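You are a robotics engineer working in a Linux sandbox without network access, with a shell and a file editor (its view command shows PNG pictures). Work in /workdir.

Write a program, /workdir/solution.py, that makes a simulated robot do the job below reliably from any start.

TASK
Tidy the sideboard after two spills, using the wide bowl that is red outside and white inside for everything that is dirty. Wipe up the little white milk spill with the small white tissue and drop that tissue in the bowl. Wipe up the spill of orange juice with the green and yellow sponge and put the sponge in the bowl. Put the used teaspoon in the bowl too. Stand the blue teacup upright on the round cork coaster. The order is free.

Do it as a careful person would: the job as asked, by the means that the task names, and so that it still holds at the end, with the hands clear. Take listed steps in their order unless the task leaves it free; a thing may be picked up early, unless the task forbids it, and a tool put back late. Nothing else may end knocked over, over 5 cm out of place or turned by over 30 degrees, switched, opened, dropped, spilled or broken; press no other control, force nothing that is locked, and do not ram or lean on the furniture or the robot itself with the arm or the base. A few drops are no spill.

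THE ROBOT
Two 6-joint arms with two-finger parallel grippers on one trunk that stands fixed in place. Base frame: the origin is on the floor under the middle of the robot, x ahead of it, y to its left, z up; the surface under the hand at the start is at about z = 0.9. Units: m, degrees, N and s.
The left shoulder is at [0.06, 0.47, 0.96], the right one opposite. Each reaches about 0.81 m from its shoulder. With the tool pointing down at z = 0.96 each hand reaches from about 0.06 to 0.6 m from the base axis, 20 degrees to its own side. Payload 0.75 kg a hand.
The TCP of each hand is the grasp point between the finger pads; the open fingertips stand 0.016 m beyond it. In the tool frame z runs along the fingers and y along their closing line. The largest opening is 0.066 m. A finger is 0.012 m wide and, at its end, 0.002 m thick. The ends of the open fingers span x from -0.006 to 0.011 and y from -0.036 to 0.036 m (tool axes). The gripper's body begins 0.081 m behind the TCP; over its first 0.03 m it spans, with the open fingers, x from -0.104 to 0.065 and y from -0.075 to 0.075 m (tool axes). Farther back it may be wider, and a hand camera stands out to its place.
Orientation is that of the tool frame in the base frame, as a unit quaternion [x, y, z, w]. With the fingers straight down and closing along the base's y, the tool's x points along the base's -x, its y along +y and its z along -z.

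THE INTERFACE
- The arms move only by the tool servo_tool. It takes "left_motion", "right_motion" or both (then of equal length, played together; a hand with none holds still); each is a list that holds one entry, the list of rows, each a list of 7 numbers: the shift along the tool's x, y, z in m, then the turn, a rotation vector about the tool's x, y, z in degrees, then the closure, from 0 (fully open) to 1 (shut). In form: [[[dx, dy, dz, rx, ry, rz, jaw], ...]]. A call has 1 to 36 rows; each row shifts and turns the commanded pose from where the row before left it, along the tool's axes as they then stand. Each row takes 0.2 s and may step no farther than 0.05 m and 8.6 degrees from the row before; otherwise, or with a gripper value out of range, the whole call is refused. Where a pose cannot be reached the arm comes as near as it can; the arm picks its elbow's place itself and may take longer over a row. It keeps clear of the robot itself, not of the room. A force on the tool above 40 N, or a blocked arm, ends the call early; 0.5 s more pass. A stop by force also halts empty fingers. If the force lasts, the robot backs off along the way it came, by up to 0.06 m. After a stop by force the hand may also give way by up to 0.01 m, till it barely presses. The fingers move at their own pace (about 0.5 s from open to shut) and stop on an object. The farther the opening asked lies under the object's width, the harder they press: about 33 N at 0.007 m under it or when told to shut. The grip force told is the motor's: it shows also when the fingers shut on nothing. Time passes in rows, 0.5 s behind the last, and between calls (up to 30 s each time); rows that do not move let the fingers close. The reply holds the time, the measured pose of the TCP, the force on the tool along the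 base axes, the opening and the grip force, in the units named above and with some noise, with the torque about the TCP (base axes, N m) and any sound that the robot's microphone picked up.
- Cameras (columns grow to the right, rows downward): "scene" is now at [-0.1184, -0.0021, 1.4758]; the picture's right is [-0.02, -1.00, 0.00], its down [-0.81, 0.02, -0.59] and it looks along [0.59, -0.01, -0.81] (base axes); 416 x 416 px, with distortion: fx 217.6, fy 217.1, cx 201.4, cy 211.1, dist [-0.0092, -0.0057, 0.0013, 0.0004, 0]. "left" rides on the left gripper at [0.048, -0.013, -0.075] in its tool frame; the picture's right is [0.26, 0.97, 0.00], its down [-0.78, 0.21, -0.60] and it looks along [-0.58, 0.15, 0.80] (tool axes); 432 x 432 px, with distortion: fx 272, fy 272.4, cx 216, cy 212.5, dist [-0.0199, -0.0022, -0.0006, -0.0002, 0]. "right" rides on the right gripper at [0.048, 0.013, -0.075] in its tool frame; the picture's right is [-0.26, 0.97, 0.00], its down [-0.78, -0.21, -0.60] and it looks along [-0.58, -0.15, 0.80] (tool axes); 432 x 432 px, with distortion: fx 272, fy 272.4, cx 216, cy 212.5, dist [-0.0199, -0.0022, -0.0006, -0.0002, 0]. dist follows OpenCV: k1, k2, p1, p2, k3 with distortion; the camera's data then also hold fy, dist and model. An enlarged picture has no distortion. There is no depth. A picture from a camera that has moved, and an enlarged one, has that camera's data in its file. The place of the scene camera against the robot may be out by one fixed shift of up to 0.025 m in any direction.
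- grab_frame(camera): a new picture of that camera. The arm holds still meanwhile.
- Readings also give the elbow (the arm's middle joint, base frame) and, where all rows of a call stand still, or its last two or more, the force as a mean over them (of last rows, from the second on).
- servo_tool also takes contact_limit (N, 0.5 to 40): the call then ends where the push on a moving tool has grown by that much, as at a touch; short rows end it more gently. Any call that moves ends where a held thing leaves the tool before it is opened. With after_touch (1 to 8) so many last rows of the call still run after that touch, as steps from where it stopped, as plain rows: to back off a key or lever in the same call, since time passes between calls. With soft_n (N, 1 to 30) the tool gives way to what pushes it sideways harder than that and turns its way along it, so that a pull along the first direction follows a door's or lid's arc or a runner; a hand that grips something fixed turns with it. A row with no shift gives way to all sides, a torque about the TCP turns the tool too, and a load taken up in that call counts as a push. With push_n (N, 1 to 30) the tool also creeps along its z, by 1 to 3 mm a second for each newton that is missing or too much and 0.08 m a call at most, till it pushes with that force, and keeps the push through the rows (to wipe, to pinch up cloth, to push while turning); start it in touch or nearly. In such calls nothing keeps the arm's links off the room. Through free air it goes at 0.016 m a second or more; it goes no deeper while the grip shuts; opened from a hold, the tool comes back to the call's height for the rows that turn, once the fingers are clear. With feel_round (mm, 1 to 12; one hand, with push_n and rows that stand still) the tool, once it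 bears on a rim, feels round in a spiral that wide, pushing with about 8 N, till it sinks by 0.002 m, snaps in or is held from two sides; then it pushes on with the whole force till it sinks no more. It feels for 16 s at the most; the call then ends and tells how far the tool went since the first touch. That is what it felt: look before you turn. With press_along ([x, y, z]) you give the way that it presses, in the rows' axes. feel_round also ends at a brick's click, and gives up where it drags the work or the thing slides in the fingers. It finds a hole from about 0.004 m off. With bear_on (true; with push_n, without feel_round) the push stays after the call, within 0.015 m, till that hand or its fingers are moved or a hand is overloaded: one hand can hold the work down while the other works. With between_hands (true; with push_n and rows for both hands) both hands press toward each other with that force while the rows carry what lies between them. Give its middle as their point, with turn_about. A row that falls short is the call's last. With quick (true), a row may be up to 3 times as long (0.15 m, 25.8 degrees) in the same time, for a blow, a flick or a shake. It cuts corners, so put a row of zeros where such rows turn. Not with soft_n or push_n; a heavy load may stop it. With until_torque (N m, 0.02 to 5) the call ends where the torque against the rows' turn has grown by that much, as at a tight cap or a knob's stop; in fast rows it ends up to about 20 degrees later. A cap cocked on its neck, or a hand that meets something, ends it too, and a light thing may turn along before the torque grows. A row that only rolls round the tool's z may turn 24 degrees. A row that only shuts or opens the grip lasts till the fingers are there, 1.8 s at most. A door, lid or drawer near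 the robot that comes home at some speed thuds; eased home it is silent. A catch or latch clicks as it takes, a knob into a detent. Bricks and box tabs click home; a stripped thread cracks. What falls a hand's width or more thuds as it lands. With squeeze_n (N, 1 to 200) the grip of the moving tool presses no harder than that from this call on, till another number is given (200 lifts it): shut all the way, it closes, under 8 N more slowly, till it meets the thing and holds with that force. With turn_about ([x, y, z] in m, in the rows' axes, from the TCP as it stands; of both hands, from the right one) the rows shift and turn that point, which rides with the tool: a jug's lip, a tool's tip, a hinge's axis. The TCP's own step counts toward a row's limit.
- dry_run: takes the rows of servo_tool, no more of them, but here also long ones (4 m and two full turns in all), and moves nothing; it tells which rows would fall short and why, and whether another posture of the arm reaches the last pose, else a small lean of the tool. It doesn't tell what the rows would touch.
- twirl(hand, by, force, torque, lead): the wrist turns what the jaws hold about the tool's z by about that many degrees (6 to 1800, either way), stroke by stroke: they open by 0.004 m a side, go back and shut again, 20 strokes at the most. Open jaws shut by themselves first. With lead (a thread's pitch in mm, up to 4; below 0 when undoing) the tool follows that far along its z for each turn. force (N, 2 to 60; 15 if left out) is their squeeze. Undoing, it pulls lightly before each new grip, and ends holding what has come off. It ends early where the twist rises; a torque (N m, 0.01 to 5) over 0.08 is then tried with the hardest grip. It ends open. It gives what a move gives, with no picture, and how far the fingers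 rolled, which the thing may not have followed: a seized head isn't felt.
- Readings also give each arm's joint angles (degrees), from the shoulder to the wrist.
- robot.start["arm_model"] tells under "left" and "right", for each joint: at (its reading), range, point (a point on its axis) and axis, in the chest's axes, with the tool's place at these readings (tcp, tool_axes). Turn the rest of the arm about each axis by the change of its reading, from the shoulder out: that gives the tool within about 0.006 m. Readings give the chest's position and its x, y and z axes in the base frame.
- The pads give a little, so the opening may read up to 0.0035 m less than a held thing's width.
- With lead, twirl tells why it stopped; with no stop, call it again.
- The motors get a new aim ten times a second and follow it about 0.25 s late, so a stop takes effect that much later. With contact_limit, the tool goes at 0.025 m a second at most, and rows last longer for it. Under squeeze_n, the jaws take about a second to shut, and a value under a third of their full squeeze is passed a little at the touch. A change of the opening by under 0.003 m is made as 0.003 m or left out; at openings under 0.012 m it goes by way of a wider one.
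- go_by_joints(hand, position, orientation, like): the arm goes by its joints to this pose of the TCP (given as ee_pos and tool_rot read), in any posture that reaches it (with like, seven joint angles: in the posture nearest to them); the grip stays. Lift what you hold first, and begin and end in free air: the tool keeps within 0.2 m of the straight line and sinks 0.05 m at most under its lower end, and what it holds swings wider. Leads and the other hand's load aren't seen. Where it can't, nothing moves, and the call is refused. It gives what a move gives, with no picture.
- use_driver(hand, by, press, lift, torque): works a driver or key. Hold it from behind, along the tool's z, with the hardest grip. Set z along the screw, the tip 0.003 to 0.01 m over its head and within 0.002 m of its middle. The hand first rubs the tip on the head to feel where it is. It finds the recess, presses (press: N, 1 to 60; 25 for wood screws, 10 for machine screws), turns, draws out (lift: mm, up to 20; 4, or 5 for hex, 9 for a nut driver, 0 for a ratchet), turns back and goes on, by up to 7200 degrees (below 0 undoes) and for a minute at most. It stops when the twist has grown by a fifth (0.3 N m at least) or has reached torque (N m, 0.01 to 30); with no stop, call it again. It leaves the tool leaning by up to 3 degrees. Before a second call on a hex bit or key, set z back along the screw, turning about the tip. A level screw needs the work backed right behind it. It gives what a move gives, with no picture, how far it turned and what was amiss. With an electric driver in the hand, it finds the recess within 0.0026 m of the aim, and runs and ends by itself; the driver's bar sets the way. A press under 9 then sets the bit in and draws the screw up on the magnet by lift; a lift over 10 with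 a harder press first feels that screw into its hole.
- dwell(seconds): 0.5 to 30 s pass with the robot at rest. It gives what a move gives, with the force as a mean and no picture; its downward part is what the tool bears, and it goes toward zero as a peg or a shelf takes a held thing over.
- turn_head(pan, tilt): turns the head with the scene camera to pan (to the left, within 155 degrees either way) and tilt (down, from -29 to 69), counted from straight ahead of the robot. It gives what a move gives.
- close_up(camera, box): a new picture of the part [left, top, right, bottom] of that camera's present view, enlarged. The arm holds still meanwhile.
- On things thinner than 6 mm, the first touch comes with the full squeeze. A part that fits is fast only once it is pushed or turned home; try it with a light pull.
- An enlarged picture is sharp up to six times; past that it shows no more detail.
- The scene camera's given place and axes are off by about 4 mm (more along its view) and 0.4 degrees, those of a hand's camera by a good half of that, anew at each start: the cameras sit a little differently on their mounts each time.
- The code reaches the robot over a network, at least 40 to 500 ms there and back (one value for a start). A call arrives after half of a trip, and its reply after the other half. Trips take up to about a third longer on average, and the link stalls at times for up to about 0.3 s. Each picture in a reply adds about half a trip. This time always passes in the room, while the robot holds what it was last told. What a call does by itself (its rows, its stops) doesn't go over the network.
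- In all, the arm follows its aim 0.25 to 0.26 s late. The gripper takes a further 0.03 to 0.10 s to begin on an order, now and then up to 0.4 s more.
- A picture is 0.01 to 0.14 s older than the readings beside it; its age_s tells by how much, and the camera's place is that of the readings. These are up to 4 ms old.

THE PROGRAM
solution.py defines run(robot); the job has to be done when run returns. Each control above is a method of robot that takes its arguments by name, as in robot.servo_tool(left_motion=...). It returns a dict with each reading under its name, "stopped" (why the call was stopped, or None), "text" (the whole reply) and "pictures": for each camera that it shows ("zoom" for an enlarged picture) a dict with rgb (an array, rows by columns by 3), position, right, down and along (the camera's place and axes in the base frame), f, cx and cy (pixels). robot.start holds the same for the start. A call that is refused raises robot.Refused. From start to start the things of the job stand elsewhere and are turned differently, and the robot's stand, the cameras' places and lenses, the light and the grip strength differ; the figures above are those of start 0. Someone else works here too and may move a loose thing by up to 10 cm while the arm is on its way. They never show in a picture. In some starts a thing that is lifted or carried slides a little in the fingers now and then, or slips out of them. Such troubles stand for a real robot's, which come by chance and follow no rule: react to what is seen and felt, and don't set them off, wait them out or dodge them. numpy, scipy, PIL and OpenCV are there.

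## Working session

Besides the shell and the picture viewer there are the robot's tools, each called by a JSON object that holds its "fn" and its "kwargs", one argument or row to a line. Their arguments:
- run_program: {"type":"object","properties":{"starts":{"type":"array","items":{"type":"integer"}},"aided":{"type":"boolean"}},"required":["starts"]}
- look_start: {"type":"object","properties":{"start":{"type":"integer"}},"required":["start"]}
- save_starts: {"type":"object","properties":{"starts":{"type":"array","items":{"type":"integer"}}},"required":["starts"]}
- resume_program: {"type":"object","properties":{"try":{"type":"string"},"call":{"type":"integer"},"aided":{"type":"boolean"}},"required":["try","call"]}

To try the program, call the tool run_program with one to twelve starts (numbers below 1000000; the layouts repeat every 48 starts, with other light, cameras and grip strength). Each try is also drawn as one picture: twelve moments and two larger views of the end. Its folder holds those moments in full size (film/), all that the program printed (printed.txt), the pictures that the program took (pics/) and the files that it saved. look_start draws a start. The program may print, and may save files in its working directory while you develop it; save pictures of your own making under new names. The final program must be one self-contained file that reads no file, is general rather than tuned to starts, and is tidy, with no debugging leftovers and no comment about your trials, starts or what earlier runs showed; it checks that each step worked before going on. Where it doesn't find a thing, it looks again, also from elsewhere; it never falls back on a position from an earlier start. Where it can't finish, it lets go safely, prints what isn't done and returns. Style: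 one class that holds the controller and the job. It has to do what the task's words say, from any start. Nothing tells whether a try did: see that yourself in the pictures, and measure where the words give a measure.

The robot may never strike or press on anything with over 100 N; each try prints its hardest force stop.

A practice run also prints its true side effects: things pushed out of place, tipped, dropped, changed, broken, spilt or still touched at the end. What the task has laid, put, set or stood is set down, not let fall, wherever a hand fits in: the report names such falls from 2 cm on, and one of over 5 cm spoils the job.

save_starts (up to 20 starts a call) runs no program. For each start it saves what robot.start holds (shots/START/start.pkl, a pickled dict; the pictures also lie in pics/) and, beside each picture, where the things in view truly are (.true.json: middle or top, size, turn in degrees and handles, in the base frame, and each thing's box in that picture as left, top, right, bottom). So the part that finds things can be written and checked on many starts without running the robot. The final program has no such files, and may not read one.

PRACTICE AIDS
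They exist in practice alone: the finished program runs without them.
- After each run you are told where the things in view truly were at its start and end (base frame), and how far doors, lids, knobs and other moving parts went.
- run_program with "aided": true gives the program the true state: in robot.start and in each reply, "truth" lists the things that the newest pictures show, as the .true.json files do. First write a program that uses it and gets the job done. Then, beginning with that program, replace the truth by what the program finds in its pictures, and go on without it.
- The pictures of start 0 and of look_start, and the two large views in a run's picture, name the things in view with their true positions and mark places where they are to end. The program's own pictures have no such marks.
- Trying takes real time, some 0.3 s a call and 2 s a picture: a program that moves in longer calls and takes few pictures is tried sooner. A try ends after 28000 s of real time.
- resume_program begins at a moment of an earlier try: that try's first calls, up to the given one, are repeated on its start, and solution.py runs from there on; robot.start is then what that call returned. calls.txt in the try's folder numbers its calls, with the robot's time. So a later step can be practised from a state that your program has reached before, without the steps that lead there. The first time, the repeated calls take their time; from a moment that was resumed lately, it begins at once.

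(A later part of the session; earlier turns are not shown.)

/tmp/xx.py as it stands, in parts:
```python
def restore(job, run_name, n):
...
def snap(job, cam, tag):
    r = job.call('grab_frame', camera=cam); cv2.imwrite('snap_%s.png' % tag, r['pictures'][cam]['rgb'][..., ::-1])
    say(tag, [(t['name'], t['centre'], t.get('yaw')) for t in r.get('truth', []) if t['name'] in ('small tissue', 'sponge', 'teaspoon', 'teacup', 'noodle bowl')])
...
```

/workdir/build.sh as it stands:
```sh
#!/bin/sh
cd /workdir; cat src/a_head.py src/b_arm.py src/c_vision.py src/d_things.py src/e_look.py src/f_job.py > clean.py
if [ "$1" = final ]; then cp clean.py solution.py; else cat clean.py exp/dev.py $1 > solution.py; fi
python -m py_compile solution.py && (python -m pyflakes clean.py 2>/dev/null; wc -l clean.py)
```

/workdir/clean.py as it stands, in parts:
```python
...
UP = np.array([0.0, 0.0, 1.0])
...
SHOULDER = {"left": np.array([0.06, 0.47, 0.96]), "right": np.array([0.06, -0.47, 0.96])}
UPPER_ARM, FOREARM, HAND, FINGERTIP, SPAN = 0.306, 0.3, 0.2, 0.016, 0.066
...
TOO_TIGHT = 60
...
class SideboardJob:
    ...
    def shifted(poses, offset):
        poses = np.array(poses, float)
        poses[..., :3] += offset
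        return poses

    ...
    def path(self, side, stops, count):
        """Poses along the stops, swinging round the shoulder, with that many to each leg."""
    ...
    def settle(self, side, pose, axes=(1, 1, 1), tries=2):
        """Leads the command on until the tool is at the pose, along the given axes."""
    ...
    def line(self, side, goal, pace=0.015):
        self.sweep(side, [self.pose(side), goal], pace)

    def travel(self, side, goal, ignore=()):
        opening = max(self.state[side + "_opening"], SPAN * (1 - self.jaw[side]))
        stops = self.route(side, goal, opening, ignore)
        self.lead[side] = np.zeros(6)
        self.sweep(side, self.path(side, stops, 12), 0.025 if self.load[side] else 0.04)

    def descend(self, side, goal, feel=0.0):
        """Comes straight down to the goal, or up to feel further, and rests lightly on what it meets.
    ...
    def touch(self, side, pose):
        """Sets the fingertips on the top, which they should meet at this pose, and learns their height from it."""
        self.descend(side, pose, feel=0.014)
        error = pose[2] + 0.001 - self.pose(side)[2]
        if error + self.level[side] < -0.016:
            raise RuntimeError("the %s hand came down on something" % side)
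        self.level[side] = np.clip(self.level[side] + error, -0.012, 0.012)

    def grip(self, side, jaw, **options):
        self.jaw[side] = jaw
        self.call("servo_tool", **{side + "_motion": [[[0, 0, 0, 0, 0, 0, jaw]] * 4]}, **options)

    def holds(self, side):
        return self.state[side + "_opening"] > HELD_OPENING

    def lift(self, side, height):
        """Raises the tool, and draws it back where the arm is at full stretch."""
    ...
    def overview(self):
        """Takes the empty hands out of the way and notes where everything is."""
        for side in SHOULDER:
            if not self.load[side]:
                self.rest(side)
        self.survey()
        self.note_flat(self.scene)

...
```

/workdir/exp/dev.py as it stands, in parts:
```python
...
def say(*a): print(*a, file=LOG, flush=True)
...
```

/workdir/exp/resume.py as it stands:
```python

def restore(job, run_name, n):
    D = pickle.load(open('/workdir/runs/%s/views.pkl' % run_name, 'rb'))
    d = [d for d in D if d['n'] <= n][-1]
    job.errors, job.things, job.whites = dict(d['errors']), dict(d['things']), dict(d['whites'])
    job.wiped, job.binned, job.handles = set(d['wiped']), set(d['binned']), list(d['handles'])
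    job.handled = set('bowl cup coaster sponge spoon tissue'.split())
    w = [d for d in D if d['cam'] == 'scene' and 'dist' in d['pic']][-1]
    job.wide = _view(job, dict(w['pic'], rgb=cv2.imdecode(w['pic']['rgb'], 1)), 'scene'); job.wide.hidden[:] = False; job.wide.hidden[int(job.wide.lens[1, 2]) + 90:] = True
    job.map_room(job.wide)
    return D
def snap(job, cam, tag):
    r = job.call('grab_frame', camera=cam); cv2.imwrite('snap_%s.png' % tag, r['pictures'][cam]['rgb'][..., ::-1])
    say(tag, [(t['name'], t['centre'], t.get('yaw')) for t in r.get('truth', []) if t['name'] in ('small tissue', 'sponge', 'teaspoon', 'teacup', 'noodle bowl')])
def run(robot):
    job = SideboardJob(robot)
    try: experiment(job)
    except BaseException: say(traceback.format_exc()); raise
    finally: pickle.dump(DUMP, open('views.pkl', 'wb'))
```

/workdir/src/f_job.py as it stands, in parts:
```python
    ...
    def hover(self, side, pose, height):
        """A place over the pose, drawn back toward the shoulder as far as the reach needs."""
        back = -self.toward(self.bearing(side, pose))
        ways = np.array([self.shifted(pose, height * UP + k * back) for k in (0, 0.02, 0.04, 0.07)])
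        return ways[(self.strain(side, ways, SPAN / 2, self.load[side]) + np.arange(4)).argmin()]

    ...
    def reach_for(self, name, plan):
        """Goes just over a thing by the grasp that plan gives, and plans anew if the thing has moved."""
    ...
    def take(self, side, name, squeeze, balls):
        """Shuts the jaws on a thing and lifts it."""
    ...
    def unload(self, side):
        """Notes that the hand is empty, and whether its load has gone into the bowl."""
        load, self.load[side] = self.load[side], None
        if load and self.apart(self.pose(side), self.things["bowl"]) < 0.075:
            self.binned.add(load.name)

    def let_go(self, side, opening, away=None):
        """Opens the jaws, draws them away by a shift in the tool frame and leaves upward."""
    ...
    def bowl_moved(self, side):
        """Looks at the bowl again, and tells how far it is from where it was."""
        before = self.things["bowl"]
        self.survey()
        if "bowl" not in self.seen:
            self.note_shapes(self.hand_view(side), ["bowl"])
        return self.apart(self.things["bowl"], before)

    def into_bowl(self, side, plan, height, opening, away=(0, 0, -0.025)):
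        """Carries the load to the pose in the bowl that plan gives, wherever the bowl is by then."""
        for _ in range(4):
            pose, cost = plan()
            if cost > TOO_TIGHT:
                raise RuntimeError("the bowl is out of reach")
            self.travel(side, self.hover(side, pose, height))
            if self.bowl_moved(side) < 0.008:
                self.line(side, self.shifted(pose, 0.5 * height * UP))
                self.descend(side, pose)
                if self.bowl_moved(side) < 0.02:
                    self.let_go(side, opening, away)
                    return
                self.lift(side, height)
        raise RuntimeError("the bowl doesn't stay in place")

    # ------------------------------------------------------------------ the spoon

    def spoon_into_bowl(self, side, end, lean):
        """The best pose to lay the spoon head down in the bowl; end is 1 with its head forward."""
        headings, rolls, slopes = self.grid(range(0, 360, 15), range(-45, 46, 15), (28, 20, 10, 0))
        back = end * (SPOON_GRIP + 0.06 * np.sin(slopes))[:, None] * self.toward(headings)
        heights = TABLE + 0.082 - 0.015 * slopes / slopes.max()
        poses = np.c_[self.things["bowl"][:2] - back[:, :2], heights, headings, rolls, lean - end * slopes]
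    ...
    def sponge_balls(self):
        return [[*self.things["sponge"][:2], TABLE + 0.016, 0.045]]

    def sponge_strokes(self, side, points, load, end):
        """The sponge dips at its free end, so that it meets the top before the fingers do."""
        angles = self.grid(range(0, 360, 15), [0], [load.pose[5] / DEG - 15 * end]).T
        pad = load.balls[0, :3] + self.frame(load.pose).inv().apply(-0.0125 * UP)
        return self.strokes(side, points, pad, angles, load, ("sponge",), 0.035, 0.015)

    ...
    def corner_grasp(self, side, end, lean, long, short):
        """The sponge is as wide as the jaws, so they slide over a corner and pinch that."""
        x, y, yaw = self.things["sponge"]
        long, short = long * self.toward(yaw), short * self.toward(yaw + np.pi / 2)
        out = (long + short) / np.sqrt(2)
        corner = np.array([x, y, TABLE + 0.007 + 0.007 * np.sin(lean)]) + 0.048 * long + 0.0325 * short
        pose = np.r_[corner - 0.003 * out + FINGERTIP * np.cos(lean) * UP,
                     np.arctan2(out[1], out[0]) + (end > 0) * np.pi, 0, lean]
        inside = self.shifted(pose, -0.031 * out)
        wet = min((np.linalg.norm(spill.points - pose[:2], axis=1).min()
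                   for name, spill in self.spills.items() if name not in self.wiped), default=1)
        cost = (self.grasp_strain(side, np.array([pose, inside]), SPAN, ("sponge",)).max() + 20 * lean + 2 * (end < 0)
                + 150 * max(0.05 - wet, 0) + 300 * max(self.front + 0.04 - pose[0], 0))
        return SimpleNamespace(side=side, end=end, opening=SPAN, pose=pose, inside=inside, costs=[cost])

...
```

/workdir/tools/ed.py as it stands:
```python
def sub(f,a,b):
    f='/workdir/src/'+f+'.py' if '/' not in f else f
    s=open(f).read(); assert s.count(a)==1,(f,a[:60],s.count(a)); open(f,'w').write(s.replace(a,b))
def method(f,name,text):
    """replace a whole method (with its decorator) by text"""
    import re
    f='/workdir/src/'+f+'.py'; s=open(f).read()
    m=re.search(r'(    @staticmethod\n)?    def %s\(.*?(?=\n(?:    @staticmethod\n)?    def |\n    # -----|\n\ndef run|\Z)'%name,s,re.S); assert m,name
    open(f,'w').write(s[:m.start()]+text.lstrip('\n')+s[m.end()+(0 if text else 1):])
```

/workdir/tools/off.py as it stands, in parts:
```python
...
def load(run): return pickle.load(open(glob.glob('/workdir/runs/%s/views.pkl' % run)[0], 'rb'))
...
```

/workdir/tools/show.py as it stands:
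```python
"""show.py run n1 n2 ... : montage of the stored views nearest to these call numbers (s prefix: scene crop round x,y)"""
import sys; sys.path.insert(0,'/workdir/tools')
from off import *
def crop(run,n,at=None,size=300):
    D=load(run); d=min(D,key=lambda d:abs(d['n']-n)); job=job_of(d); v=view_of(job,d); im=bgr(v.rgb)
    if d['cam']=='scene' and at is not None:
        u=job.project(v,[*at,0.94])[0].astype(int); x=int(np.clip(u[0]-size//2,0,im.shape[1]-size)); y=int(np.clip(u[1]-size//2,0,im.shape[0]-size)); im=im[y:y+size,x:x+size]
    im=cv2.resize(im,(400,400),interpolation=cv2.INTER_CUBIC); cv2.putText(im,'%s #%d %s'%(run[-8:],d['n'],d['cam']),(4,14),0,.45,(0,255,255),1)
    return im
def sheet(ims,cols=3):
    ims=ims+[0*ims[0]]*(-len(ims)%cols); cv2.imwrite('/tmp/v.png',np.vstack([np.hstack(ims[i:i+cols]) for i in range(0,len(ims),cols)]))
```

```bash
cd /workdir; sed -n '/reach_for sponge/,$p' runs/026_start80/log.txt | cut -c1-230 | head -90
```

```text
 226.6 #186 reach_for sponge  -> {side=left end=1 opening=0.066 pose=[0.468 0.276 0.923 h232 r0 l0] inside=[0.449 0.252 0.923 h232 r0 l0] costs=(3.430, 0.274, 0.274)} cpu4.0
 228.3 #187 line left [0.468 0.276 0.935 h232 r0 l0] 0.010 ->  @[0.468 0.277 0.941 h-128 r1 l0] g0.0660 F[ 4. -1.  6.]
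 233.1 #193 descend left [0.468 0.276 0.916 h232 r0 l0] ->  @[0.468 0.275 0.918 h-128 r-0 l0] g0.0658 F[-3.  1.  2.]
 233.1 #193 touch left [0.468 0.276 0.916 h232 r0 l0] ->  @[0.468 0.275 0.917 h-128 r-0 l0] g0.0658 F[-3.  1.  2.] level 0.0015
 234.3 #194 line left [0.468 0.276 0.958 h232 r0 l0] ->  @[0.465 0.277 0.943 h-129 r-2 l0] g0.0660 F[-1.  1. -9.]
 235.9 #196 line left [0.468 0.276 0.932 h232 r0 l0] 0.010 ->  @[0.469 0.275 0.925 h-129 r1 l-0] g0.0660 F[14. -7.  2.]
 236.7 #197 descend left [0.468 0.276 0.923 h232 r0 l0] ->  @[0.469 0.275 0.924 h-129 r1 l-0] g0.0660 F[ 6. -3.  0.]
 238.5 #198 line left [0.449 0.252 0.923 h232 r0 l0] 0.006 ->  @[0.451 0.254 0.917 h-129 r0 l-0] g0.0660 F[14. -7. -2.]
 245.8 #203 lift left 0.050 ->  @[0.445 0.252 0.965 h-128 r-1 l0] g0.0113 F[-1.  0. -9.]
 245.8 #203 take left sponge 200 ((0.426, 0.241, 0.916, 0.045)) ->  @[0.445 0.252 0.965 h-128 r-1 l0] g0.0113 F[-1.  0. -9.]
 251.5 #204 travel left [0.374 0.325 0.977 h0 r0 l-15] ->  @[0.372 0.326 0.979 h-1 r-0 l-14] g0.0110 F[-14.   6.  -5.]
 253.9 #206 line left [0.374 0.325 0.939 h0 r0 l-15] 0.010 ->  @[0.376 0.323 0.945 h0 r-0 l-14] g0.0110 F[ 1. -2.  6.]
 257.1 #210 descend left [0.374 0.325 0.927 h0 r0 l-15] ->  @[0.374 0.325 0.927 h0 r-0 l-15] g0.0113 F[ 1.  0. 10.]
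 259.6 #211 line left [0.403 0.417 0.927 h0 r0 l-15] 0.010 ->  @[0.401 0.410 0.923 h-0 r-1 l-15] g0.0113 F[-15.  -2.   3.]
 262.0 #213 line left [0.370 0.428 0.927 h0 r0 l-15] 0.010 ->  @[0.372 0.424 0.922 h0 r1 l-15] g0.0113 F[17. -4.  4.]
 265.4 #215 line left [0.341 0.335 0.927 h0 r0 l-15] 0.010 ->  @[0.341 0.339 0.925 h0 r1 l-15] g0.0110 F[ 9. -1.  0.]
 268.0 #216 line left [0.370 0.428 0.927 h0 r0 l-15] 0.010 ->  @[0.366 0.424 0.927 h0 r0 l-15] g0.0110 F[-9. -1. -3.]
 269.4 #217 line left [0.403 0.417 0.927 h0 r0 l-15] 0.010 ->  @[0.400 0.417 0.930 h0 r0 l-14] g0.0110 F[-15.   3.  -1.]
 272.8 #219 line left [0.374 0.325 0.927 h0 r0 l-15] 0.010 ->  @[0.373 0.330 0.926 h0 r1 l-15] g0.0110 F[-5.  5.  0.]
 274.6 #220 lift left 0.060 ->  @[0.371 0.331 0.979 h0 r2 l-17] g0.0110 F[  0.   1. -10.]
 276.6 #221 travel left [0.493 0.375 0.979 h0 r2 l-17] ->  @[0.490 0.373 0.979 h0 r1 l-17] g0.0110 F[-22.   4.  -6.]
 276.6 #221 step_aside left [0.385 0.368] ->  @[0.490 0.373 0.979 h0 r1 l-17] g0.0110 F[-22.   4.  -6.]
 276.6 #224 survey  -> bowl[0.381 0.085] coaster[0.589 0.079] cup[ 0.359 -0.226] H[-153.] 
 276.6 #224 residue juice -> []
 284.9 #225 travel left [0.355 0.086 1.069 h75 r0 l-15] ->  @[0.354 0.087 1.076 h75 r-0 l-15] g0.0110 F[ 2. -1.  8.]
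 284.9 #228 survey  -> bowl[0.381 0.085] coaster[0.589 0.079] cup[ 0.359 -0.226] H[-153.] 
 286.9 #229 line left [0.367 0.070 1.024 h75 r0 l-15] ->  @[0.367 0.071 1.030 h75 r-0 l-15] g0.0110 F[ 3. -1.  7.]
 288.3 #230 line left [0.367 0.070 0.991 h75 r0 l-15] 0.010 ->  @[0.367 0.071 0.997 h75 r-0 l-15] g0.0110 F[ 2. -2.  7.]
 291.5 #234 descend left [0.367 0.070 0.979 h75 r0 l-15] ->  @[0.367 0.070 0.979 h75 r-0 l-15] g0.0110 F[ 3. -5.  8.]
 291.5 #237 survey  -> bowl[0.381 0.085] coaster[0.589 0.079] cup[ 0.359 -0.226] H[-153.] 
 296.4 #239 line left [0.360 0.045 0.998 h75 r-0 l-15] 0.008 ->  @[0.359 0.046 1.007 h74 r1 l-15] g0.0660 F[-14.  18.  -7.]
 299.1 #240 lift left 0.090 ->  @[0.322 0.099 1.091 h74 r2 l-14] g0.0660 F[ 12. -17.   7.]
 299.1 #240 let_go left 0.066 (0.030, 0, -0.012) ->  @[0.322 0.099 1.091 h74 r2 l-14] g0.0660 F[ 12. -17.   7.]
 299.1 #240 into_bowl left  0.090 0.066 (0.030, 0, -0.012) -> 
 299.1 #240 clear_juice  ->  cpu6.1
 303.3 #241 travel left [0.170 0.660 1.160 h60 r0 l0] ->  @[0.172 0.661 1.153 h60 r-1 l-3] g0.0660 F[ 0. -1. -6.]
 303.3 #244 survey  -> bowl[0.381 0.085] coaster[0.589 0.079] cup[ 0.359 -0.226] H[-153.] 
 303.3 #244 overview  ->  
   text: ['heard: thud, thud']
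 310.4 #245 travel left [0.430 0.138 1.068 h-42 r0 l27] ->  @[0.426 0.141 1.069 h-42 r-0 l27] g0.0660 F[-11.  11.  -8.]
 313.0 #248 travel left [0.428 0.245 1.099 h-31 r0 l18] ->  @[0.429 0.241 1.087 h-32 r-0 l16] g0.0660 F[ 3. -4. -6.]
 318.8 #251 travel left [0.170 0.660 1.160 h60 r0 l0] ->  @[0.168 0.660 1.155 h60 r-1 l-1] g0.0660 F[ -3.  -8. -12.]
 323.7 #252 travel right [0.428 -0.245 1.099 h31 r0 l18] ->  @[0.425 -0.249 1.099 h32 r-0 l17] g0.0660 F[-12.  -8.  -9.]
 329.9 #255 travel right [0.170 -0.660 1.160 h-60 r0 l0] ->  @[0.171 -0.658 1.160 h-60 r1 l-0] g0.0660 F[ -4.   8. -12.]
 333.6 #256 travel left [0.437 0.348 1.126 h-18 r0 l9] ->  @[0.436 0.349 1.126 h-18 r-1 l9] g0.0660 F[-14.   5. -12.]
 338.6 #259 travel left [0.170 0.660 1.160 h60 r0 l0] ->  @[0.169 0.660 1.155 h60 r-1 l-1] g0.0660 F[ -3.  -7. -12.]
 342.1 #260 travel right [0.387 -0.364 1.068 h18 r0 l27] ->  @[0.387 -0.366 1.075 h18 r-0 l27] g0.0660 F[ 2. -0.  8.]
 346.9 #263 travel right [0.170 -0.660 1.160 h-60 r0 l0] ->  @[0.174 -0.663 1.156 h-59 r1 l-1] g0.0660 F[  1.   3. -10.]
 350.6 #264 travel left [0.276 0.357 1.147 h-28 r0 l0] ->  @[0.272 0.360 1.148 h-27 r-1 l0] g0.0660 F[-8.  5. -9.]
 355.6 #267 travel left [0.170 0.660 1.160 h60 r0 l0] ->  @[0.173 0.664 1.153 h59 r-1 l-2] g0.0660 F[4. 8. 3.]
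 359.3 #268 travel right [0.276 -0.357 1.147 h28 r0 l0] ->  @[0.274 -0.360 1.151 h28 r-0 l-0] g0.0660 F[-5. -3. -3.]
 360.4 #270 !! reach_for: RuntimeError('the sponge was not found')
 360.4 #270 recover  -> 
 364.4 #271 travel right [0.170 -0.660 1.160 h-60 r0 l0] ->  @[0.173 -0.665 1.158 h-59 r0 l-1] g0.0660 F[ 7. -8.  9.]
 364.4 #274 survey  -> bowl[0.381 0.086] coaster[0.589 0.079] cup[ 0.359 -0.226] H[-153.] 
 364.4 #274 overview  ->  
 371.5 #275 travel left [0.430 0.138 1.068 h-42 r0 l27] ->  @[0.426 0.140 1.069 h-42 r-0 l27] g0.0660 F[-11.  10.  -8.]
 374.1 #278 travel left [0.428 0.245 1.099 h-31 r0 l18] ->  @[0.429 0.240 1.090 h-32 r-0 l17] g0.0660 F[13. -9.  6.]
 379.8 #281 travel left [0.170 0.660 1.160 h60 r0 l0] ->  @[0.169 0.660 1.155 h60 r-1 l-1] g0.0660 F[ -4.  -7. -12.]
 384.8 #282 travel right [0.428 -0.245 1.099 h31 r0 l18] ->  @[0.423 -0.248 1.098 h32 r-0 l17] g0.0660 F[-12.  -8.  -9.]
 390.9 #285 travel right [0.170 -0.660 1.160 h-60 r0 l0] ->  @[0.171 -0.660 1.160 h-59 r0 l-0] g0.0660 F[ -5.   9. -13.]
 394.7 #286 travel left [0.437 0.348 1.126 h-18 r0 l9] ->  @[0.434 0.350 1.127 h-18 r-1 l9] g0.0660 F[-14.   4. -11.]
 399.6 #289 travel left [0.170 0.660 1.160 h60 r0 l0] ->  @[0.169 0.659 1.155 h59 r-1 l-1] g0.0660 F[ -3.  -8. -12.]
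 403.2 #290 travel right [0.387 -0.364 1.068 h18 r0 l27] ->  @[0.385 -0.366 1.077 h18 r-0 l27] g0.0660 F[2. 0. 8.]
 407.9 #293 travel right [0.170 -0.660 1.160 h-60 r0 l0] ->  @[0.174 -0.662 1.156 h-59 r0 l-1] g0.0660 F[  1.  -0. -10.]
 411.7 #294 travel left [0.276 0.357 1.147 h-28 r0 l0] ->  @[0.272 0.359 1.148 h-28 r-0 l-0] g0.0660 F[-8.  5. -9.]
 416.6 #297 travel left [0.170 0.660 1.160 h60 r0 l0] ->  @[0.173 0.663 1.154 h59 r-1 l-1] g0.0660 F[ 7. 10.  8.]
 420.4 #298 travel right [0.276 -0.357 1.147 h28 r0 l0] ->  @[0.274 -0.360 1.150 h28 r-0 l-0] g0.0660 F[-6. -4. -6.]
 421.4 #300 !! reach_for: RuntimeError('the sponge was not found')
 421.4 #300 recover  -> 
 425.4 #301 travel right [0.170 -0.660 1.160 h-60 r0 l0] ->  @[0.174 -0.664 1.160 h-59 r0 l-1] g0.0660 F[ 7. -9.  8.]
 425.4 #304 survey  -> bowl[0.381 0.086] coaster[0.589 0.079] cup[ 0.359 -0.226] H[-153.] 
 425.4 #304 overview  ->  
 433.5 #305 travel right [0.385 -0.257 1.060 h40 r8 l0] ->  @[0.382 -0.261 1.062 h40 r7 l-1] g0.0660 F[-13. -10.  -8.]
 433.5 #308 survey  -> bowl[0.381 0.085] coaster[0.589 0.079] cup[ 0.359 -0.226] H[-153.] 
 435.2 #310 compare right -> scene [ 0.2  0.3  0.1 17.2 -2.1 -1.2] arm [-0.2 -0.5  0.6  0.6  0.5 -4.6] n37
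 438.5 #311 travel right [0.386 -0.256 1.000 h40 r8 l0] (cup) ->  @[0.386 -0.257 1.007 h40 r7 l0] g0.0401 F[3. 2. 6.]
 439.6 #313 agreement  -> 1.000 cup n17
 439.6 #313 reach_for cup  -> {side=right grip=(right, 1, 0.000) opening=0.040 pose=[0.386 -0.256 0.950 h40 r8 l0] relay=[ 0.354 -0.08   0.9  ] costs=(0.094, 0.130, 6.934, 16.139, 22)} cpu4.4
 441.3 #314 line right [0.386 -0.256 0.962 h40 r8 l0] 0.010 ->  @[0.386 -0.257 0.968 h40 r7 l0] g0.0401 F[4. 2. 6.]
 444.6 #318 descend right [0.386 -0.256 0.950 h40 r8 l0] ->  @[0.387 -0.256 0.949 h40 r8 l-0] g0.0401 F[3. 2. 6.]
 449.1 #321 lift right 0.050 ->  @[0.386 -0.258 0.988 h39 r9 l-3] g0.0024 F[ -2.  -0. -11.]
 449.1 #321 take right cup 25 arr(2, 4) ->  @[0.386 -0.258 0.988 h39 r9 l-3] g0.0024 F[ -2.  -0. -11.]
 457.2 #322 travel right [0.319 -0.100 0.990 h300 r8 l0] (coaster) ->  @[0.318 -0.103 0.976 h-59 r6 l2] g0.0024 F[ -3.  -6. -10.]
 457.2 #325 survey  -> bowl[0.381 0.086] coaster[0.589 0.079] H[-153.] 
 459.4 #327 line right [0.319 -0.100 0.963 h300 r8 l0] 0.010 ->  @[0.320 -0.098 0.956 h-60 r9 l-0] g0.0024 F[ 9. 11.  2.]
 465.0 #334 descend right [0.319 -0.100 0.950 h300 r8 l0] ->  @[0.318 -0.101 0.947 h-60 r8 l-0] g0.0024 F[-10. -12.  -3.]
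 468.7 #336 lift right 0.090 ->  @[0.319 -0.100 1.025 h-60 r6 l1] g0.0396 F[-1. -2. -9.]
 468.7 #336 let_go right 0.040 ->  @[0.319 -0.100 1.025 h-60 r6 l1] g0.0396 F[-1. -2. -9.]
 468.7 #336 move_cup  ->  cpu6.6
```

View /workdir/runs/026_start80/film.png

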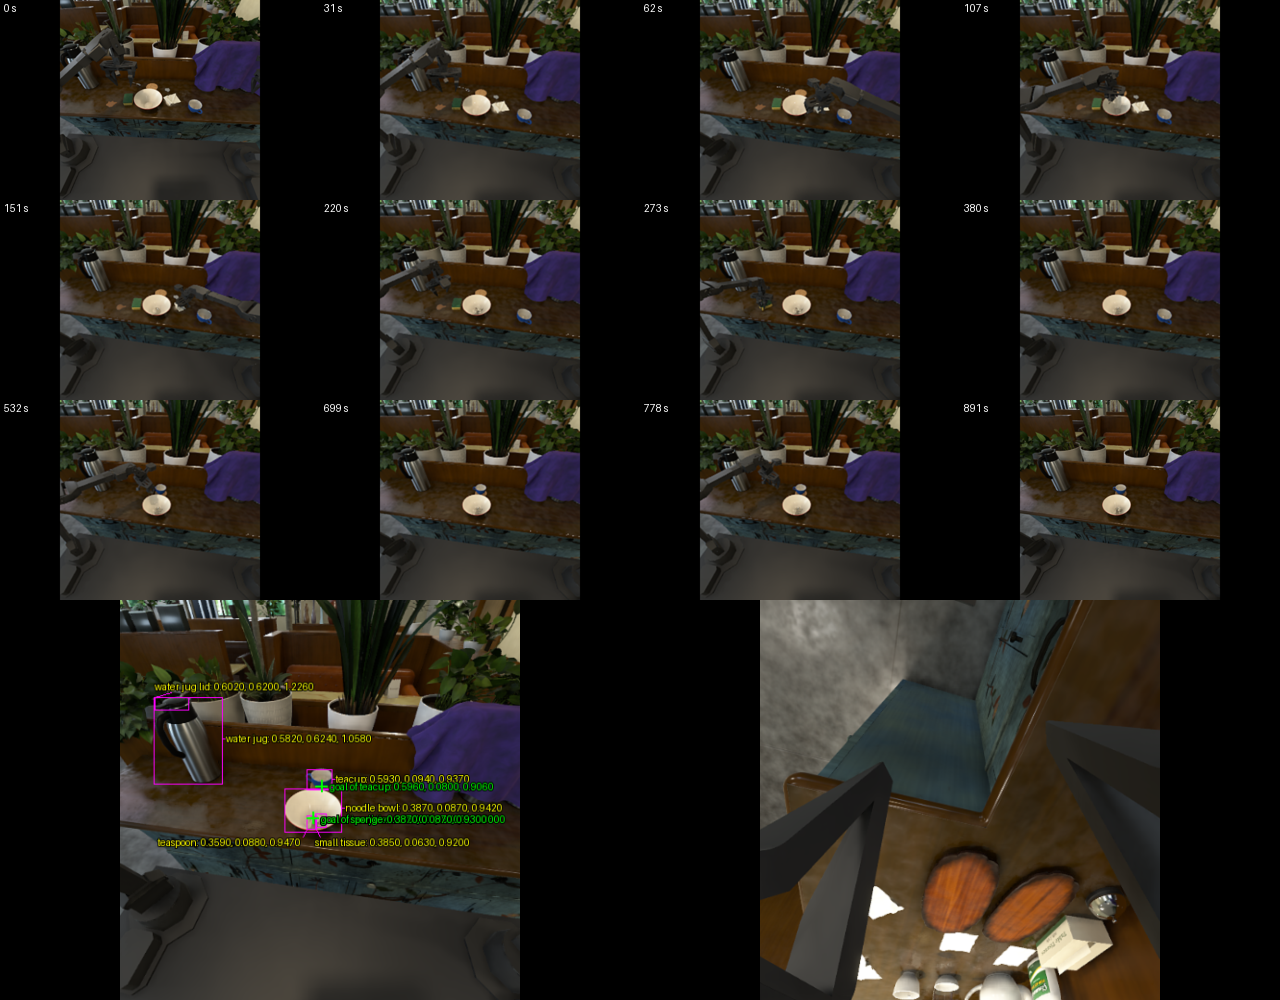

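```bash
cd /workdir; for f in runs/02[0-6]*/log.txt; do grep -E 'reach_for sponge|take .* sponge' $f | tr '\n' ' ' | sed -E 's/.*end=(-?1).*pose=\[[^]]* (h[-0-9]+ r[-0-9]+ l[-0-9]+)\] inside.* (g0\.[0-9]+).*/end \1 \2 \3/' | awk -v f=$(basename $(dirname $f)) '{print f, $0}' | cut -c1-80; done | awk '{printf "%-52s", $0} NR%3==0{print ""}'; echo; awk '$1>=196 && $1<=204' runs/026_start80/moves.txt; cd tools; python -c "
from show import *
ims=[crop('026_start80',n,a,260) for n,a in ((186,None),(224,(0.47,0.37)),(228,(0.38,0.086)),(237,(0.38,0.086)),(244,(0.38,0.086)))]+[crop('025_start80',221,(0.47,0.37),260)]
sheet(ims)"
```

```text
020_start50 end 1 h242 r0 l0 g0.0104                020_start53 end 1 h330 r0 l0 g0.0115                020_start54 end 1 h223 r0 l0 g0.0101                
020_start70 end 1 h339 r0 l10 g0.0101               023_start49 end 1 h242 r0 l0 g0.0094                023_start54  232.7 #184 reach_for sponge  -> {side=left end=1 opening=0.066 pose
023_start61 end 1 h228 r0 l10 g0.0110               023_start73 end 1 h223 r0 l0 g0.0106                023_start76 end 1 h315 r0 l0 g0.0113                
023_start84 end 1 h310 r0 l10 g0.0110               025_start118 end 1 h339 r0 l10 g0.0103              025_start51 end 1 h307 r0 l0 g0.0101                
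025_start54 end 1 h313 r0 l0 g0.0092                025_start60 end 1 h315 r0 l0 g0.0103                025_start67 end 1 h229 r0 l0 g0.0101                
025_start73 end 1 h223 r0 l0 g0.0103                025_start80 end 1 h232 r0 l0 g0.0103                025_start84 end 1 h310 r0 l10 g0.0112               
026_start118 end 1 h339 r0 l10 g0.0094              026_start67 end 1 h229 r0 l0 g0.0094                026_start70 end 1 h339 r0 l10 g0.0097               
026_start80 end 1 h232 r0 l0 g0.0113                
196 235.9 l rows 1 [0.469 0.275 0.925 h-129 r1 l-0] lead [ 3. -0.  0. -0. -2. -0.] F [14. -7.  2.] g0.0660
197 236.7 l rows 1 [0.469 0.275 0.924 h-129 r1 l-0] lead [ 2.  1.  0. -0. -2.  0.] F [ 6. -3.  0.] g0.0660
198 238.5 l rows 6 [0.451 0.254 0.917 h-129 r0 l-0] lead [ 2.  1.  4. -0. -2.  0.] F [14. -7. -2.] g0.0660
199 239.2 l rows 1 [0.448 0.252 0.920 h-128 r0 l-0] lead [-0. -2. 10. -1. -1.  0.] F [ 8. -4. -6.] g0.0660
200 240.0 l rows 1 [0.446 0.253 0.921 h-128 r-1 l0] lead [-0. -2. 13. -1. -1.  0.] F [-1.  1. -9.] g0.0660
201 242.8 l rows 4 [0.447 0.252 0.925 h-128 r-0 l0] lead [-0. -2. 13. -1. -1.  0.] F [ 4. -2. -3.] g0.0115
202 244.2 l rows 4 [0.447 0.252 0.926 h-128 r-0 l0] lead [-0. -2. 13. -1. -1.  0.] F [ 3. -2. -5.] g0.0115
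203 245.8 l rows 5 [0.445 0.252 0.965 h-128 r-1 l0] lead [-0. -2.  5. -1. -1.  0.] F [-1.  0. -9.] g0.0113
204 251.5 l rows 25 [0.372 0.326 0.979 h-1 r-0 l-14] lead [0. 0. 0. 0. 0. 0.] F [-14.   6.  -5.] g0.0110
```

View /tmp/v.png

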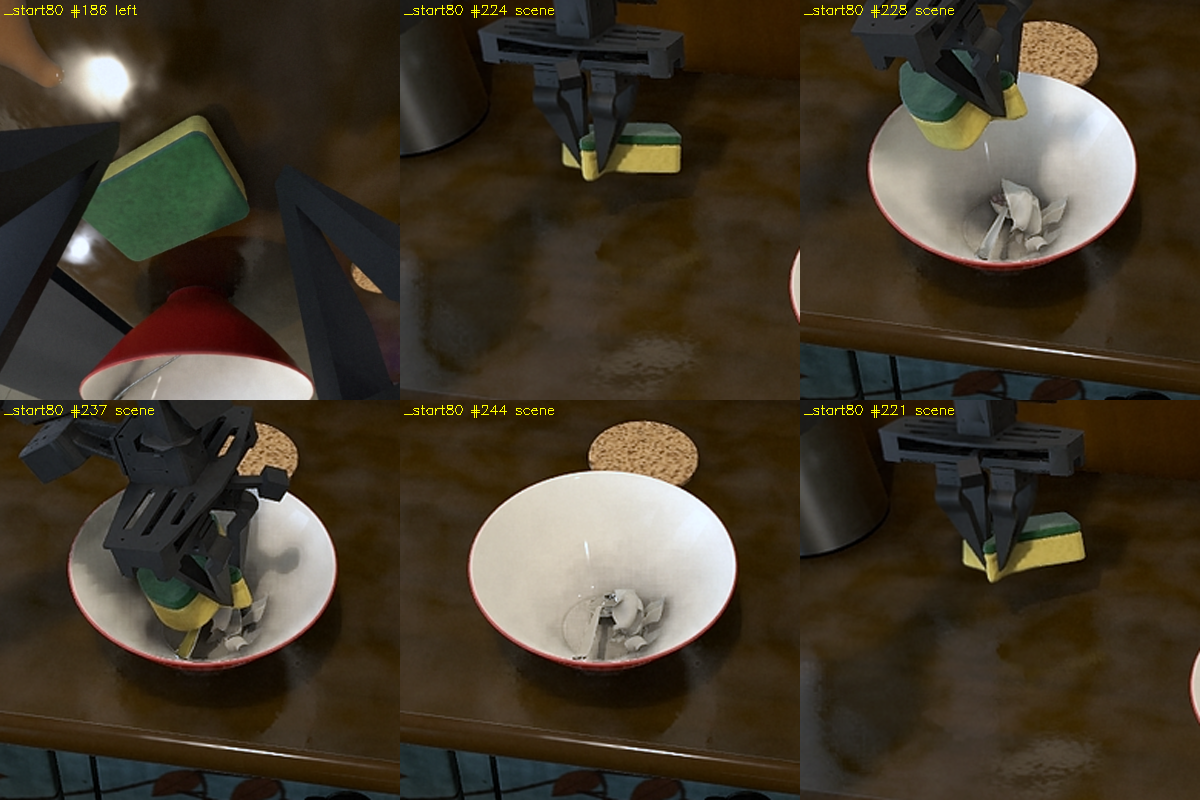

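```bash
cd /workdir; for f in runs/02[0-6]*/log.txt; do echo $(basename $(dirname $f)) $(sed -n '/take .* sponge/,/let_go/p' $f | grep -E 'take|descend|line|lift' | grep -oE 'g0\.[0-9]+' | sed 's/g0.0*//' | uniq | tr '\n' ' ') $(grep -c 'residue juice' $f); done
```

```text
020_start50 104 101 97 659 1
020_start53 115 119 115 112 109 661 2
020_start54 101 98 90 95 90 78 84 395 0
020_start70 101 99 101 99 101 99 659 657 1
021_start54 0
022_start54 0
023_start49 94 92 93 92 91 92 91 90 660 1
023_start54 0
023_start61 110 108 110 108 657 653 1
023_start73 106 103 106 103 661 1
023_start76 113 108 110 108 106 108 106 104 657 655 1
023_start84 110 112 110 656 653 1
024_start73 0
025_start118 103 106 103 658 1
025_start51 101 104 101 661 1
025_start54 92 95 92 661 1
025_start60 103 100 103 100 656 1
025_start67 101 97 659 1
025_start73 103 99 95 91 661 1
025_start80 103 101 103 101 96 94 91 82 660 1
025_start84 112 110 660 1
026_start118 94 97 94 92 660 1
026_start67 94 90 659 1
026_start70 97 99 97 95 657 1
026_start80 113 110 113 110 660 1
```

```bash
cd /workdir; grep -E 'overview' runs/026_start80/log.txt | head -5 | cut -c1-150; cat > /tmp/x.py <<'E'
def experiment(job):
    restore(job, RUN, N)
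    job.seen = set(); job.wiped = {'milk'}; job.binned = {'spoon', 'tissue'}
    job.jaw = {s: 0.0 for s in SHOULDER}
    job.overview()
    for back in BACKS:
        say('=== back', back)
        job.handled.add('sponge')
        grasp = job.reach_for('sponge', job.sponge_grasps); side = grasp.side
        job.touch(side, job.shifted(grasp.pose, -0.007 * UP))
        job.line(side, job.shifted(grasp.pose, 0.035 * UP))
        job.descend(side, grasp.pose)
        job.line(side, grasp.inside, 0.006)
        job.settle(side, grasp.inside)
        out = (grasp.pose - grasp.inside)[:3] / 0.031
        p0 = job.pose(side)
        if back:
            aim = job.shifted(grasp.inside, back * out)
            job.line(side, aim, 0.006); job.settle(side, aim)
        say('=== backed', (job.pose(side) - p0)[:3] @ out, (job.pose(side) - grasp.inside)[:3] @ out)
        snap(job, side, 'in%d' % (back * 1e3))
        job.take(side, 'sponge', 200, job.sponge_balls()); load = job.load[side]
        g0 = job.state[side + '_opening']
        poses, cost = job.sponge_strokes(side, job.spills['juice'].points, load, grasp.end)
        job.travel(side, job.shifted(poses[0], 0.05 * UP)); job.descend(side, poses[0])
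        poses[:, 2] = poses[0, 2] + 0.002 - 0.006
        try:
            for pose in [*poses[1:], *poses[-2::-1]]:
                job.line(side, pose, 0.01); job.settle(side, pose, (0, 0, 1), 1)
        except RuntimeError as e: say('=== lost', e); job.unload(side); job.let_go(side, SPAN); job.overview(); continue
        job.lift(side, 0.06); g1 = job.state[side + '_opening']
        snap(job, side, 'held%d' % (back * 1e3))
        job.travel(side, job.shifted(load.pose, 0.05 * UP)); job.descend(side, job.shifted(load.pose, 0.016 * UP))
        snap(job, side, 'low%d' % (back * 1e3))
        job.unload(side); job.grip(side, 0, squeeze_n=200)
        snap(job, side, 'open%d' % (back * 1e3))
        say('=== grips', back, g0, g1)
        job.descend(side, load.pose); job.line(side, job.shifted(load.pose, 0.03 * out), 0.006); job.lift(side, 0.09)
        job.overview()
RUN, N, BACKS = '026_start80', 177, (0.012, 0.009, 0.006, 0.003)
E
cat exp/resume.py /tmp/x.py > /tmp/xx.py; ./build.sh /tmp/xx.py
```

```text
  12.8 #14 overview  -> spoon[ 0.621  0.248 -1.885] tissue[ 0.448 -0.087] milk[ 0.554 -0.054]13 juice[0.375 0.369]29
  69.9 #67 overview  -> spoon[ 0.628  0.248 -1.92 ] tissue[ 0.456 -0.085] milk[ 0.561 -0.053]13 juice[0.385 0.368]28
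 126.3 #110 overview  -> tissue[ 0.456 -0.085] milk[ 0.561 -0.053]13 juice[0.385 0.368]28
 208.9 #176 overview  ->  juice[0.385 0.368]28
 303.3 #244 overview  ->  
1437 clean.py
```

```bash
cd /workdir; sed -i 's/, 177, /, 176, /' /tmp/x.py; cat exp/resume.py /tmp/x.py > /tmp/xx.py; ./build.sh /tmp/xx.py
```

```text
1437 clean.py
```

{"fn": "resume_program", "kwargs": {
  "try": "026_start80",
  "call": 176,
  "aided": true
}}

```text
start 80: the program ran to its end; ended at 583 s after 261 calls; force stops 0; side effects: none; picture: runs/027_start80/film.png
truly, at the start (base frame, m): small tissue middle [0.459, -0.083, 0.905], its own corners [[0.398, -0.063, 0.9], [0.44, -0.151, 0.9], [0.525, -0.113, 0.906], [0.479, -0.017, 0.9]], 92% lying open; noodle bowl middle [0.386, 0.087, 0.942], turned -3.0 degrees; teaspoon middle [0.635, 0.246, 0.907], turned -114.0 degrees; sponge middle [0.431, 0.244, 0.916]; teacup middle [0.357, -0.234, 0.931], turned -146.0 degrees; coaster top [0.596, 0.081, 0.906], turned -63.0 degrees; purple towel middle [0.628, -0.568, 1.111], its own corners [[0.639, -0.306, 0.903], [0.53, -0.881, 0.906], [0.739, -0.922, 1.101], [0.751, -0.26, 1.101]], 24% lying open; spare vacuum jug middle [0.645, -0.405, 1.067], turned 107.0 degrees; spare vacuum jug middle [0.645, -0.58, 1.067], turned 107.0 degrees; coaster middle [0.596, 0.081, 0.903], turned -63.0 degrees
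truly, at the end (base frame, m): small tissue middle [0.384, 0.065, 0.923], its own corners [[0.371, 0.082, 0.908], [0.378, 0.041, 0.93], [0.405, 0.04, 0.935], [0.399, 0.09, 0.953]], 20% lying open; noodle bowl middle [0.387, 0.087, 0.942], turned -3.0 degrees; teaspoon middle [0.359, 0.086, 0.947], turned -2.0 degrees; sponge middle [0.399, 0.2, 0.916]; teacup middle [0.357, -0.234, 0.931], turned -146.0 degrees; coaster top [0.596, 0.081, 0.906], turned -63.0 degrees; water jug lid middle [0.602, 0.62, 1.226], turned to -0.0 degrees (shut 0.0, open 80.0); water jug middle [0.582, 0.624, 1.058], turned -11.0 degrees
truly, parts that move: water jug lid turns from 0 (shut) to 80 (open) degrees: -0 at the start, -0 to -0 on the way, -0 at the end; jug end drawer slides from 0 (shut) to 268 (open) mm: 0 at the start, 0 to 0 on the way, 0 at the end; centre drawer slides from 0 (shut) to 268 (open) mm: 0 at the start, 0 to 0 on the way, 0 at the end
```

```bash
cd /workdir; grep -E '===|^(in|held|low|open)[0-9]|!!|Trace' runs/027_start80/log.txt | sed -E "s/\('(small tissue|teaspoon|teacup|noodle bowl)', \[[^]]*\], [^)]*\),? ?//g" | cut -c1-160; python - <<'E'
import cv2,numpy as np,os
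R='runs/027_start80/'
rows=[]
for k in ('in','held','open'):
    ims=[cv2.resize(cv2.imread(R+'snap_%s%d.png'%(k,b)),(300,300)) if os.path.exists(R+'snap_%s%d.png'%(k,b)) else np.zeros((300,300,3),np.uint8) for b in (12,9,6,3)]
    rows.append(np.hstack(ims))
cv2.imwrite('/tmp/v.png',np.vstack(rows))
E
```

```text
=== back 0.012
=== backed 0.01696689134437234 0.012897534481568822
in12 [('sponge', [0.423, 0.236, 0.916], None), ]
held12 [('sponge', [0.4, 0.323, 0.942], None), ]
low12 [('sponge', [0.434, 0.226, 0.925], None), ]
open12 [('sponge', [0.43, 0.221, 0.916], None), ]
=== grips 0.012 0.0019 0.0012
=== back 0.009
=== backed 0.011439565596743027 0.00866763600283575
in9 [('sponge', [0.427, 0.213, 0.916], None), ]
held9 [('sponge', [0.408, 0.317, 0.965], None), ]
low9 [('sponge', [0.427, 0.213, 0.947], None), ]
open9 [('sponge', [0.417, 0.209, 0.916], None), ]
=== grips 0.009 0.0067 0.0024
=== back 0.006
=== backed 0.00785514133172302 0.005007898190969883
in6 [('sponge', [0.413, 0.204, 0.916], None), ]
held6 [('sponge', [0.402, 0.323, 0.951], None), ]
low6 [('sponge', [0.411, 0.206, 0.929], None), ]
open6 [('sponge', [0.408, 0.206, 0.916], None), ]
=== grips 0.006 0.006 0.006
=== back 0.003
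=== backed 0.007003931315435362 0.0024204523359804193
in3 [('sponge', [0.403, 0.201, 0.916], None), ]
held3 [('sponge', [0.409, 0.326, 0.95], None), ]
low3 [('sponge', [0.404, 0.198, 0.93], None), ]
open3 [('sponge', [0.399, 0.2, 0.916], None), ]
=== grips 0.003 0.007 0.0065
```

View /tmp/v.png

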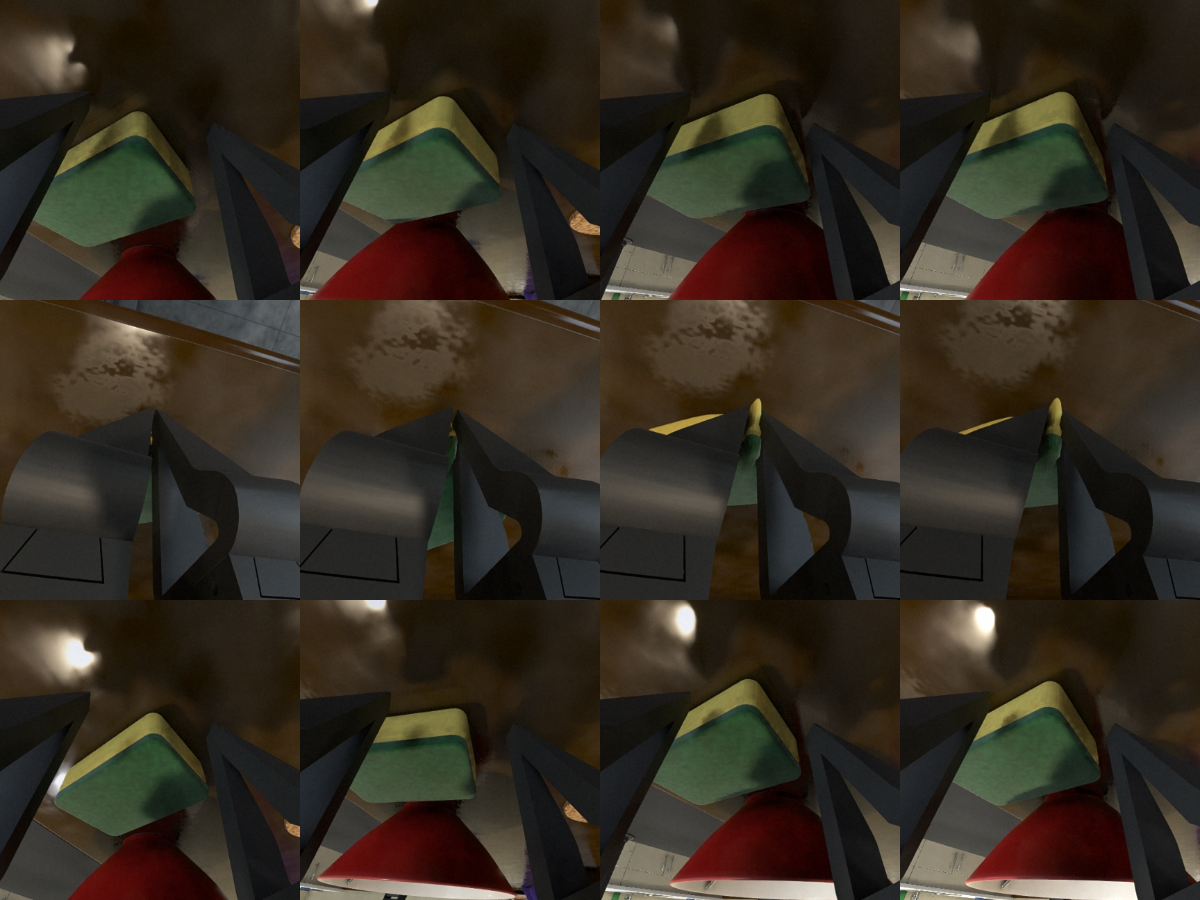

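```bash
cd /workdir; python - <<'E'
import sys; sys.path.insert(0,'tools')
from ed import *
sub('f_job','''        """The sponge is as wide as the jaws, so they slide over a corner and pinch that."""''','''        """The sponge is as wide as the jaws, so they slide over a corner and pinch that.

        They do so not quite open, which leaves them room to let go of it again.
        """''')
sub('f_job','inside = self.shifted(pose, -0.031 * out)','inside = self.shifted(pose, -0.029 * out)')
sub('f_job','return SimpleNamespace(side=side, end=end, opening=SPAN, pose=pose','return SimpleNamespace(side=side, end=end, opening=0.059, pose=pose')
method('f_job','into_bowl','''    def into_bowl(self, side, plan, height, opening, away=(0, 0, -0.025)):
        """Lays the load in the bowl at the pose that plan gives, and feels whether the hand has come away empty."""
        load = self.load[side]
        for _ in range(5):
            pose, cost = plan()
            if cost > TOO_TIGHT:
                raise RuntimeError("the bowl is out of reach")
            self.travel(side, self.hover(side, pose, height))
            if self.bowl_moved(side) > 0.008:
                continue
            self.line(side, self.shifted(pose, 0.5 * height * UP))
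            self.descend(side, pose)
            if self.bowl_moved(side) > 0.02:
                self.lift(side, height)
                continue
            self.let_go(side, opening, away)
            self.grip(side, 1.0)
            if not self.holds(side):
                return
            self.load[side] = load
            self.binned.discard(load.name)
        raise RuntimeError("the %s couldn't be left in the bowl" % load.name)
''')
E
./build.sh; for s in 118 70 67; do echo == $s; grep -E '!!|stop:|text:|^done|residue|reach_for (spoon|cup)|take .*spoon' runs/026_start$s/log.txt | sed -E 's/\(\(.*\)\) ->//' | cut -c1-200; grep survey runs/026_start$s/log.txt | tail -2 | cut -c1-200; done
```

```text
1447 clean.py
== 118
  95.5 #76 reach_for spoon  -> {side=left end=1 opening=0.061 pose=[0.554 0.067 0.924 h10 r-12 l40] costs=(39.830, 15.577)} cpu3.9
 109.7 #89 !! take: RuntimeError('the jaws shut beside the spoon')
 134.9 #104 reach_for spoon  -> {side=left end=1 opening=0.061 pose=[0.564 0.065 0.924 h12 r-12 l40] costs=(45.605, 15.563)} cpu3.9
 150.2 #117 take left spoon 200   @[0.553 0.077 0.946 h13 r-11 l39] g0.0016 F[ 17. -18.  -2.]
 246.9 #183 residue milk -> []
 346.8 #254 residue juice -> []
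 386.3 #281 reach_for cup  -> {side=right grip=(right, 1, 0.524) opening=0.040 pose=[0.292 -0.437 0.950 h20 r8 l30] relay=None costs=(3.955, 5.623)}
done ['spoon', 'tissue', 'sponge', 'cup'] ['juice', 'milk'] cpu 42
 401.8 #292 survey  -> bowl[ 0.367 -0.112] sponge[ 0.382 -0.124  0.602] H[116.] 
 422.8 #307 survey  -> bowl[ 0.367 -0.112] cup[ 0.528 -0.091] sponge[ 0.396 -0.114  0.583] H[ -6. 174.] 
== 70
 106.6 #76 reach_for spoon  -> {side=left end=-1 opening=0.055 pose=[0.559 0.070 0.924 h282 r12 l30] costs=(29.933, 27.187)} cpu3.9
 124.4 #90 take left spoon 200   @[0.543 0.081 0.948 h-79 r12 l28] g0.0017 F[ 20. -14.  -0.]
 225.5 #156 residue milk -> []
 316.8 #217 residue juice -> []
 358.0 #244 reach_for cup  -> {side=right grip=(right, 1, 0.524) opening=0.040 pose=[0.293 -0.437 0.950 h20 r8 l30] relay=None costs=(3.955, 6.308)}
done ['spoon', 'tissue', 'sponge', 'cup'] ['juice', 'milk'] cpu 37
 374.3 #255 survey  -> bowl[ 0.366 -0.112] sponge[ 0.394 -0.114  2.37 ] H[117.] 
 396.5 #270 survey  -> bowl[ 0.366 -0.112] cup[ 0.529 -0.091] sponge[ 0.394 -0.114  2.371] H[ -6. 174.] 
== 67
  93.0 #77 reach_for spoon  -> {side=left end=1 opening=0.042 pose=[0.551 0.361 0.916 h-154 r0 l0] costs=(0.000, 3.978)} cpu4.0
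 104.5 #88 !! take: RuntimeError('the jaws shut beside the spoon')
 131.6 #104 reach_for spoon  -> {side=left end=-1 opening=0.051 pose=[0.582 0.444 0.924 h51 r12 l30] costs=(22.552, 13.979)} cpu4.0
 150.3 #117 take left spoon 200   @[0.581 0.442 0.952 h50 r13 l30] g0.0061 F[ -0.   0. -10.]
 243.4 #186 residue milk -> []
 341.6 #259 residue juice -> []
 391.6 #289 reach_for cup  -> {side=left grip=(left, 1, 0.698) opening=0.040 pose=[0.227 -0.168 0.950 h270 r8 l40] relay=None costs=(9.780, 7.497)}
done ['spoon', 'tissue', 'sponge', 'cup'] ['juice', 'milk'] cpu 42
 407.4 #301 survey  -> bowl[0.34  0.048] coaster[0.55  0.121] sponge[0.376 0.066 0.415] H[-85.] 
 427.7 #317 survey  -> bowl[0.34  0.048] coaster[0.55  0.121] cup[0.551 0.125] sponge[0.376 0.066 0.415] H[-43.] 
```

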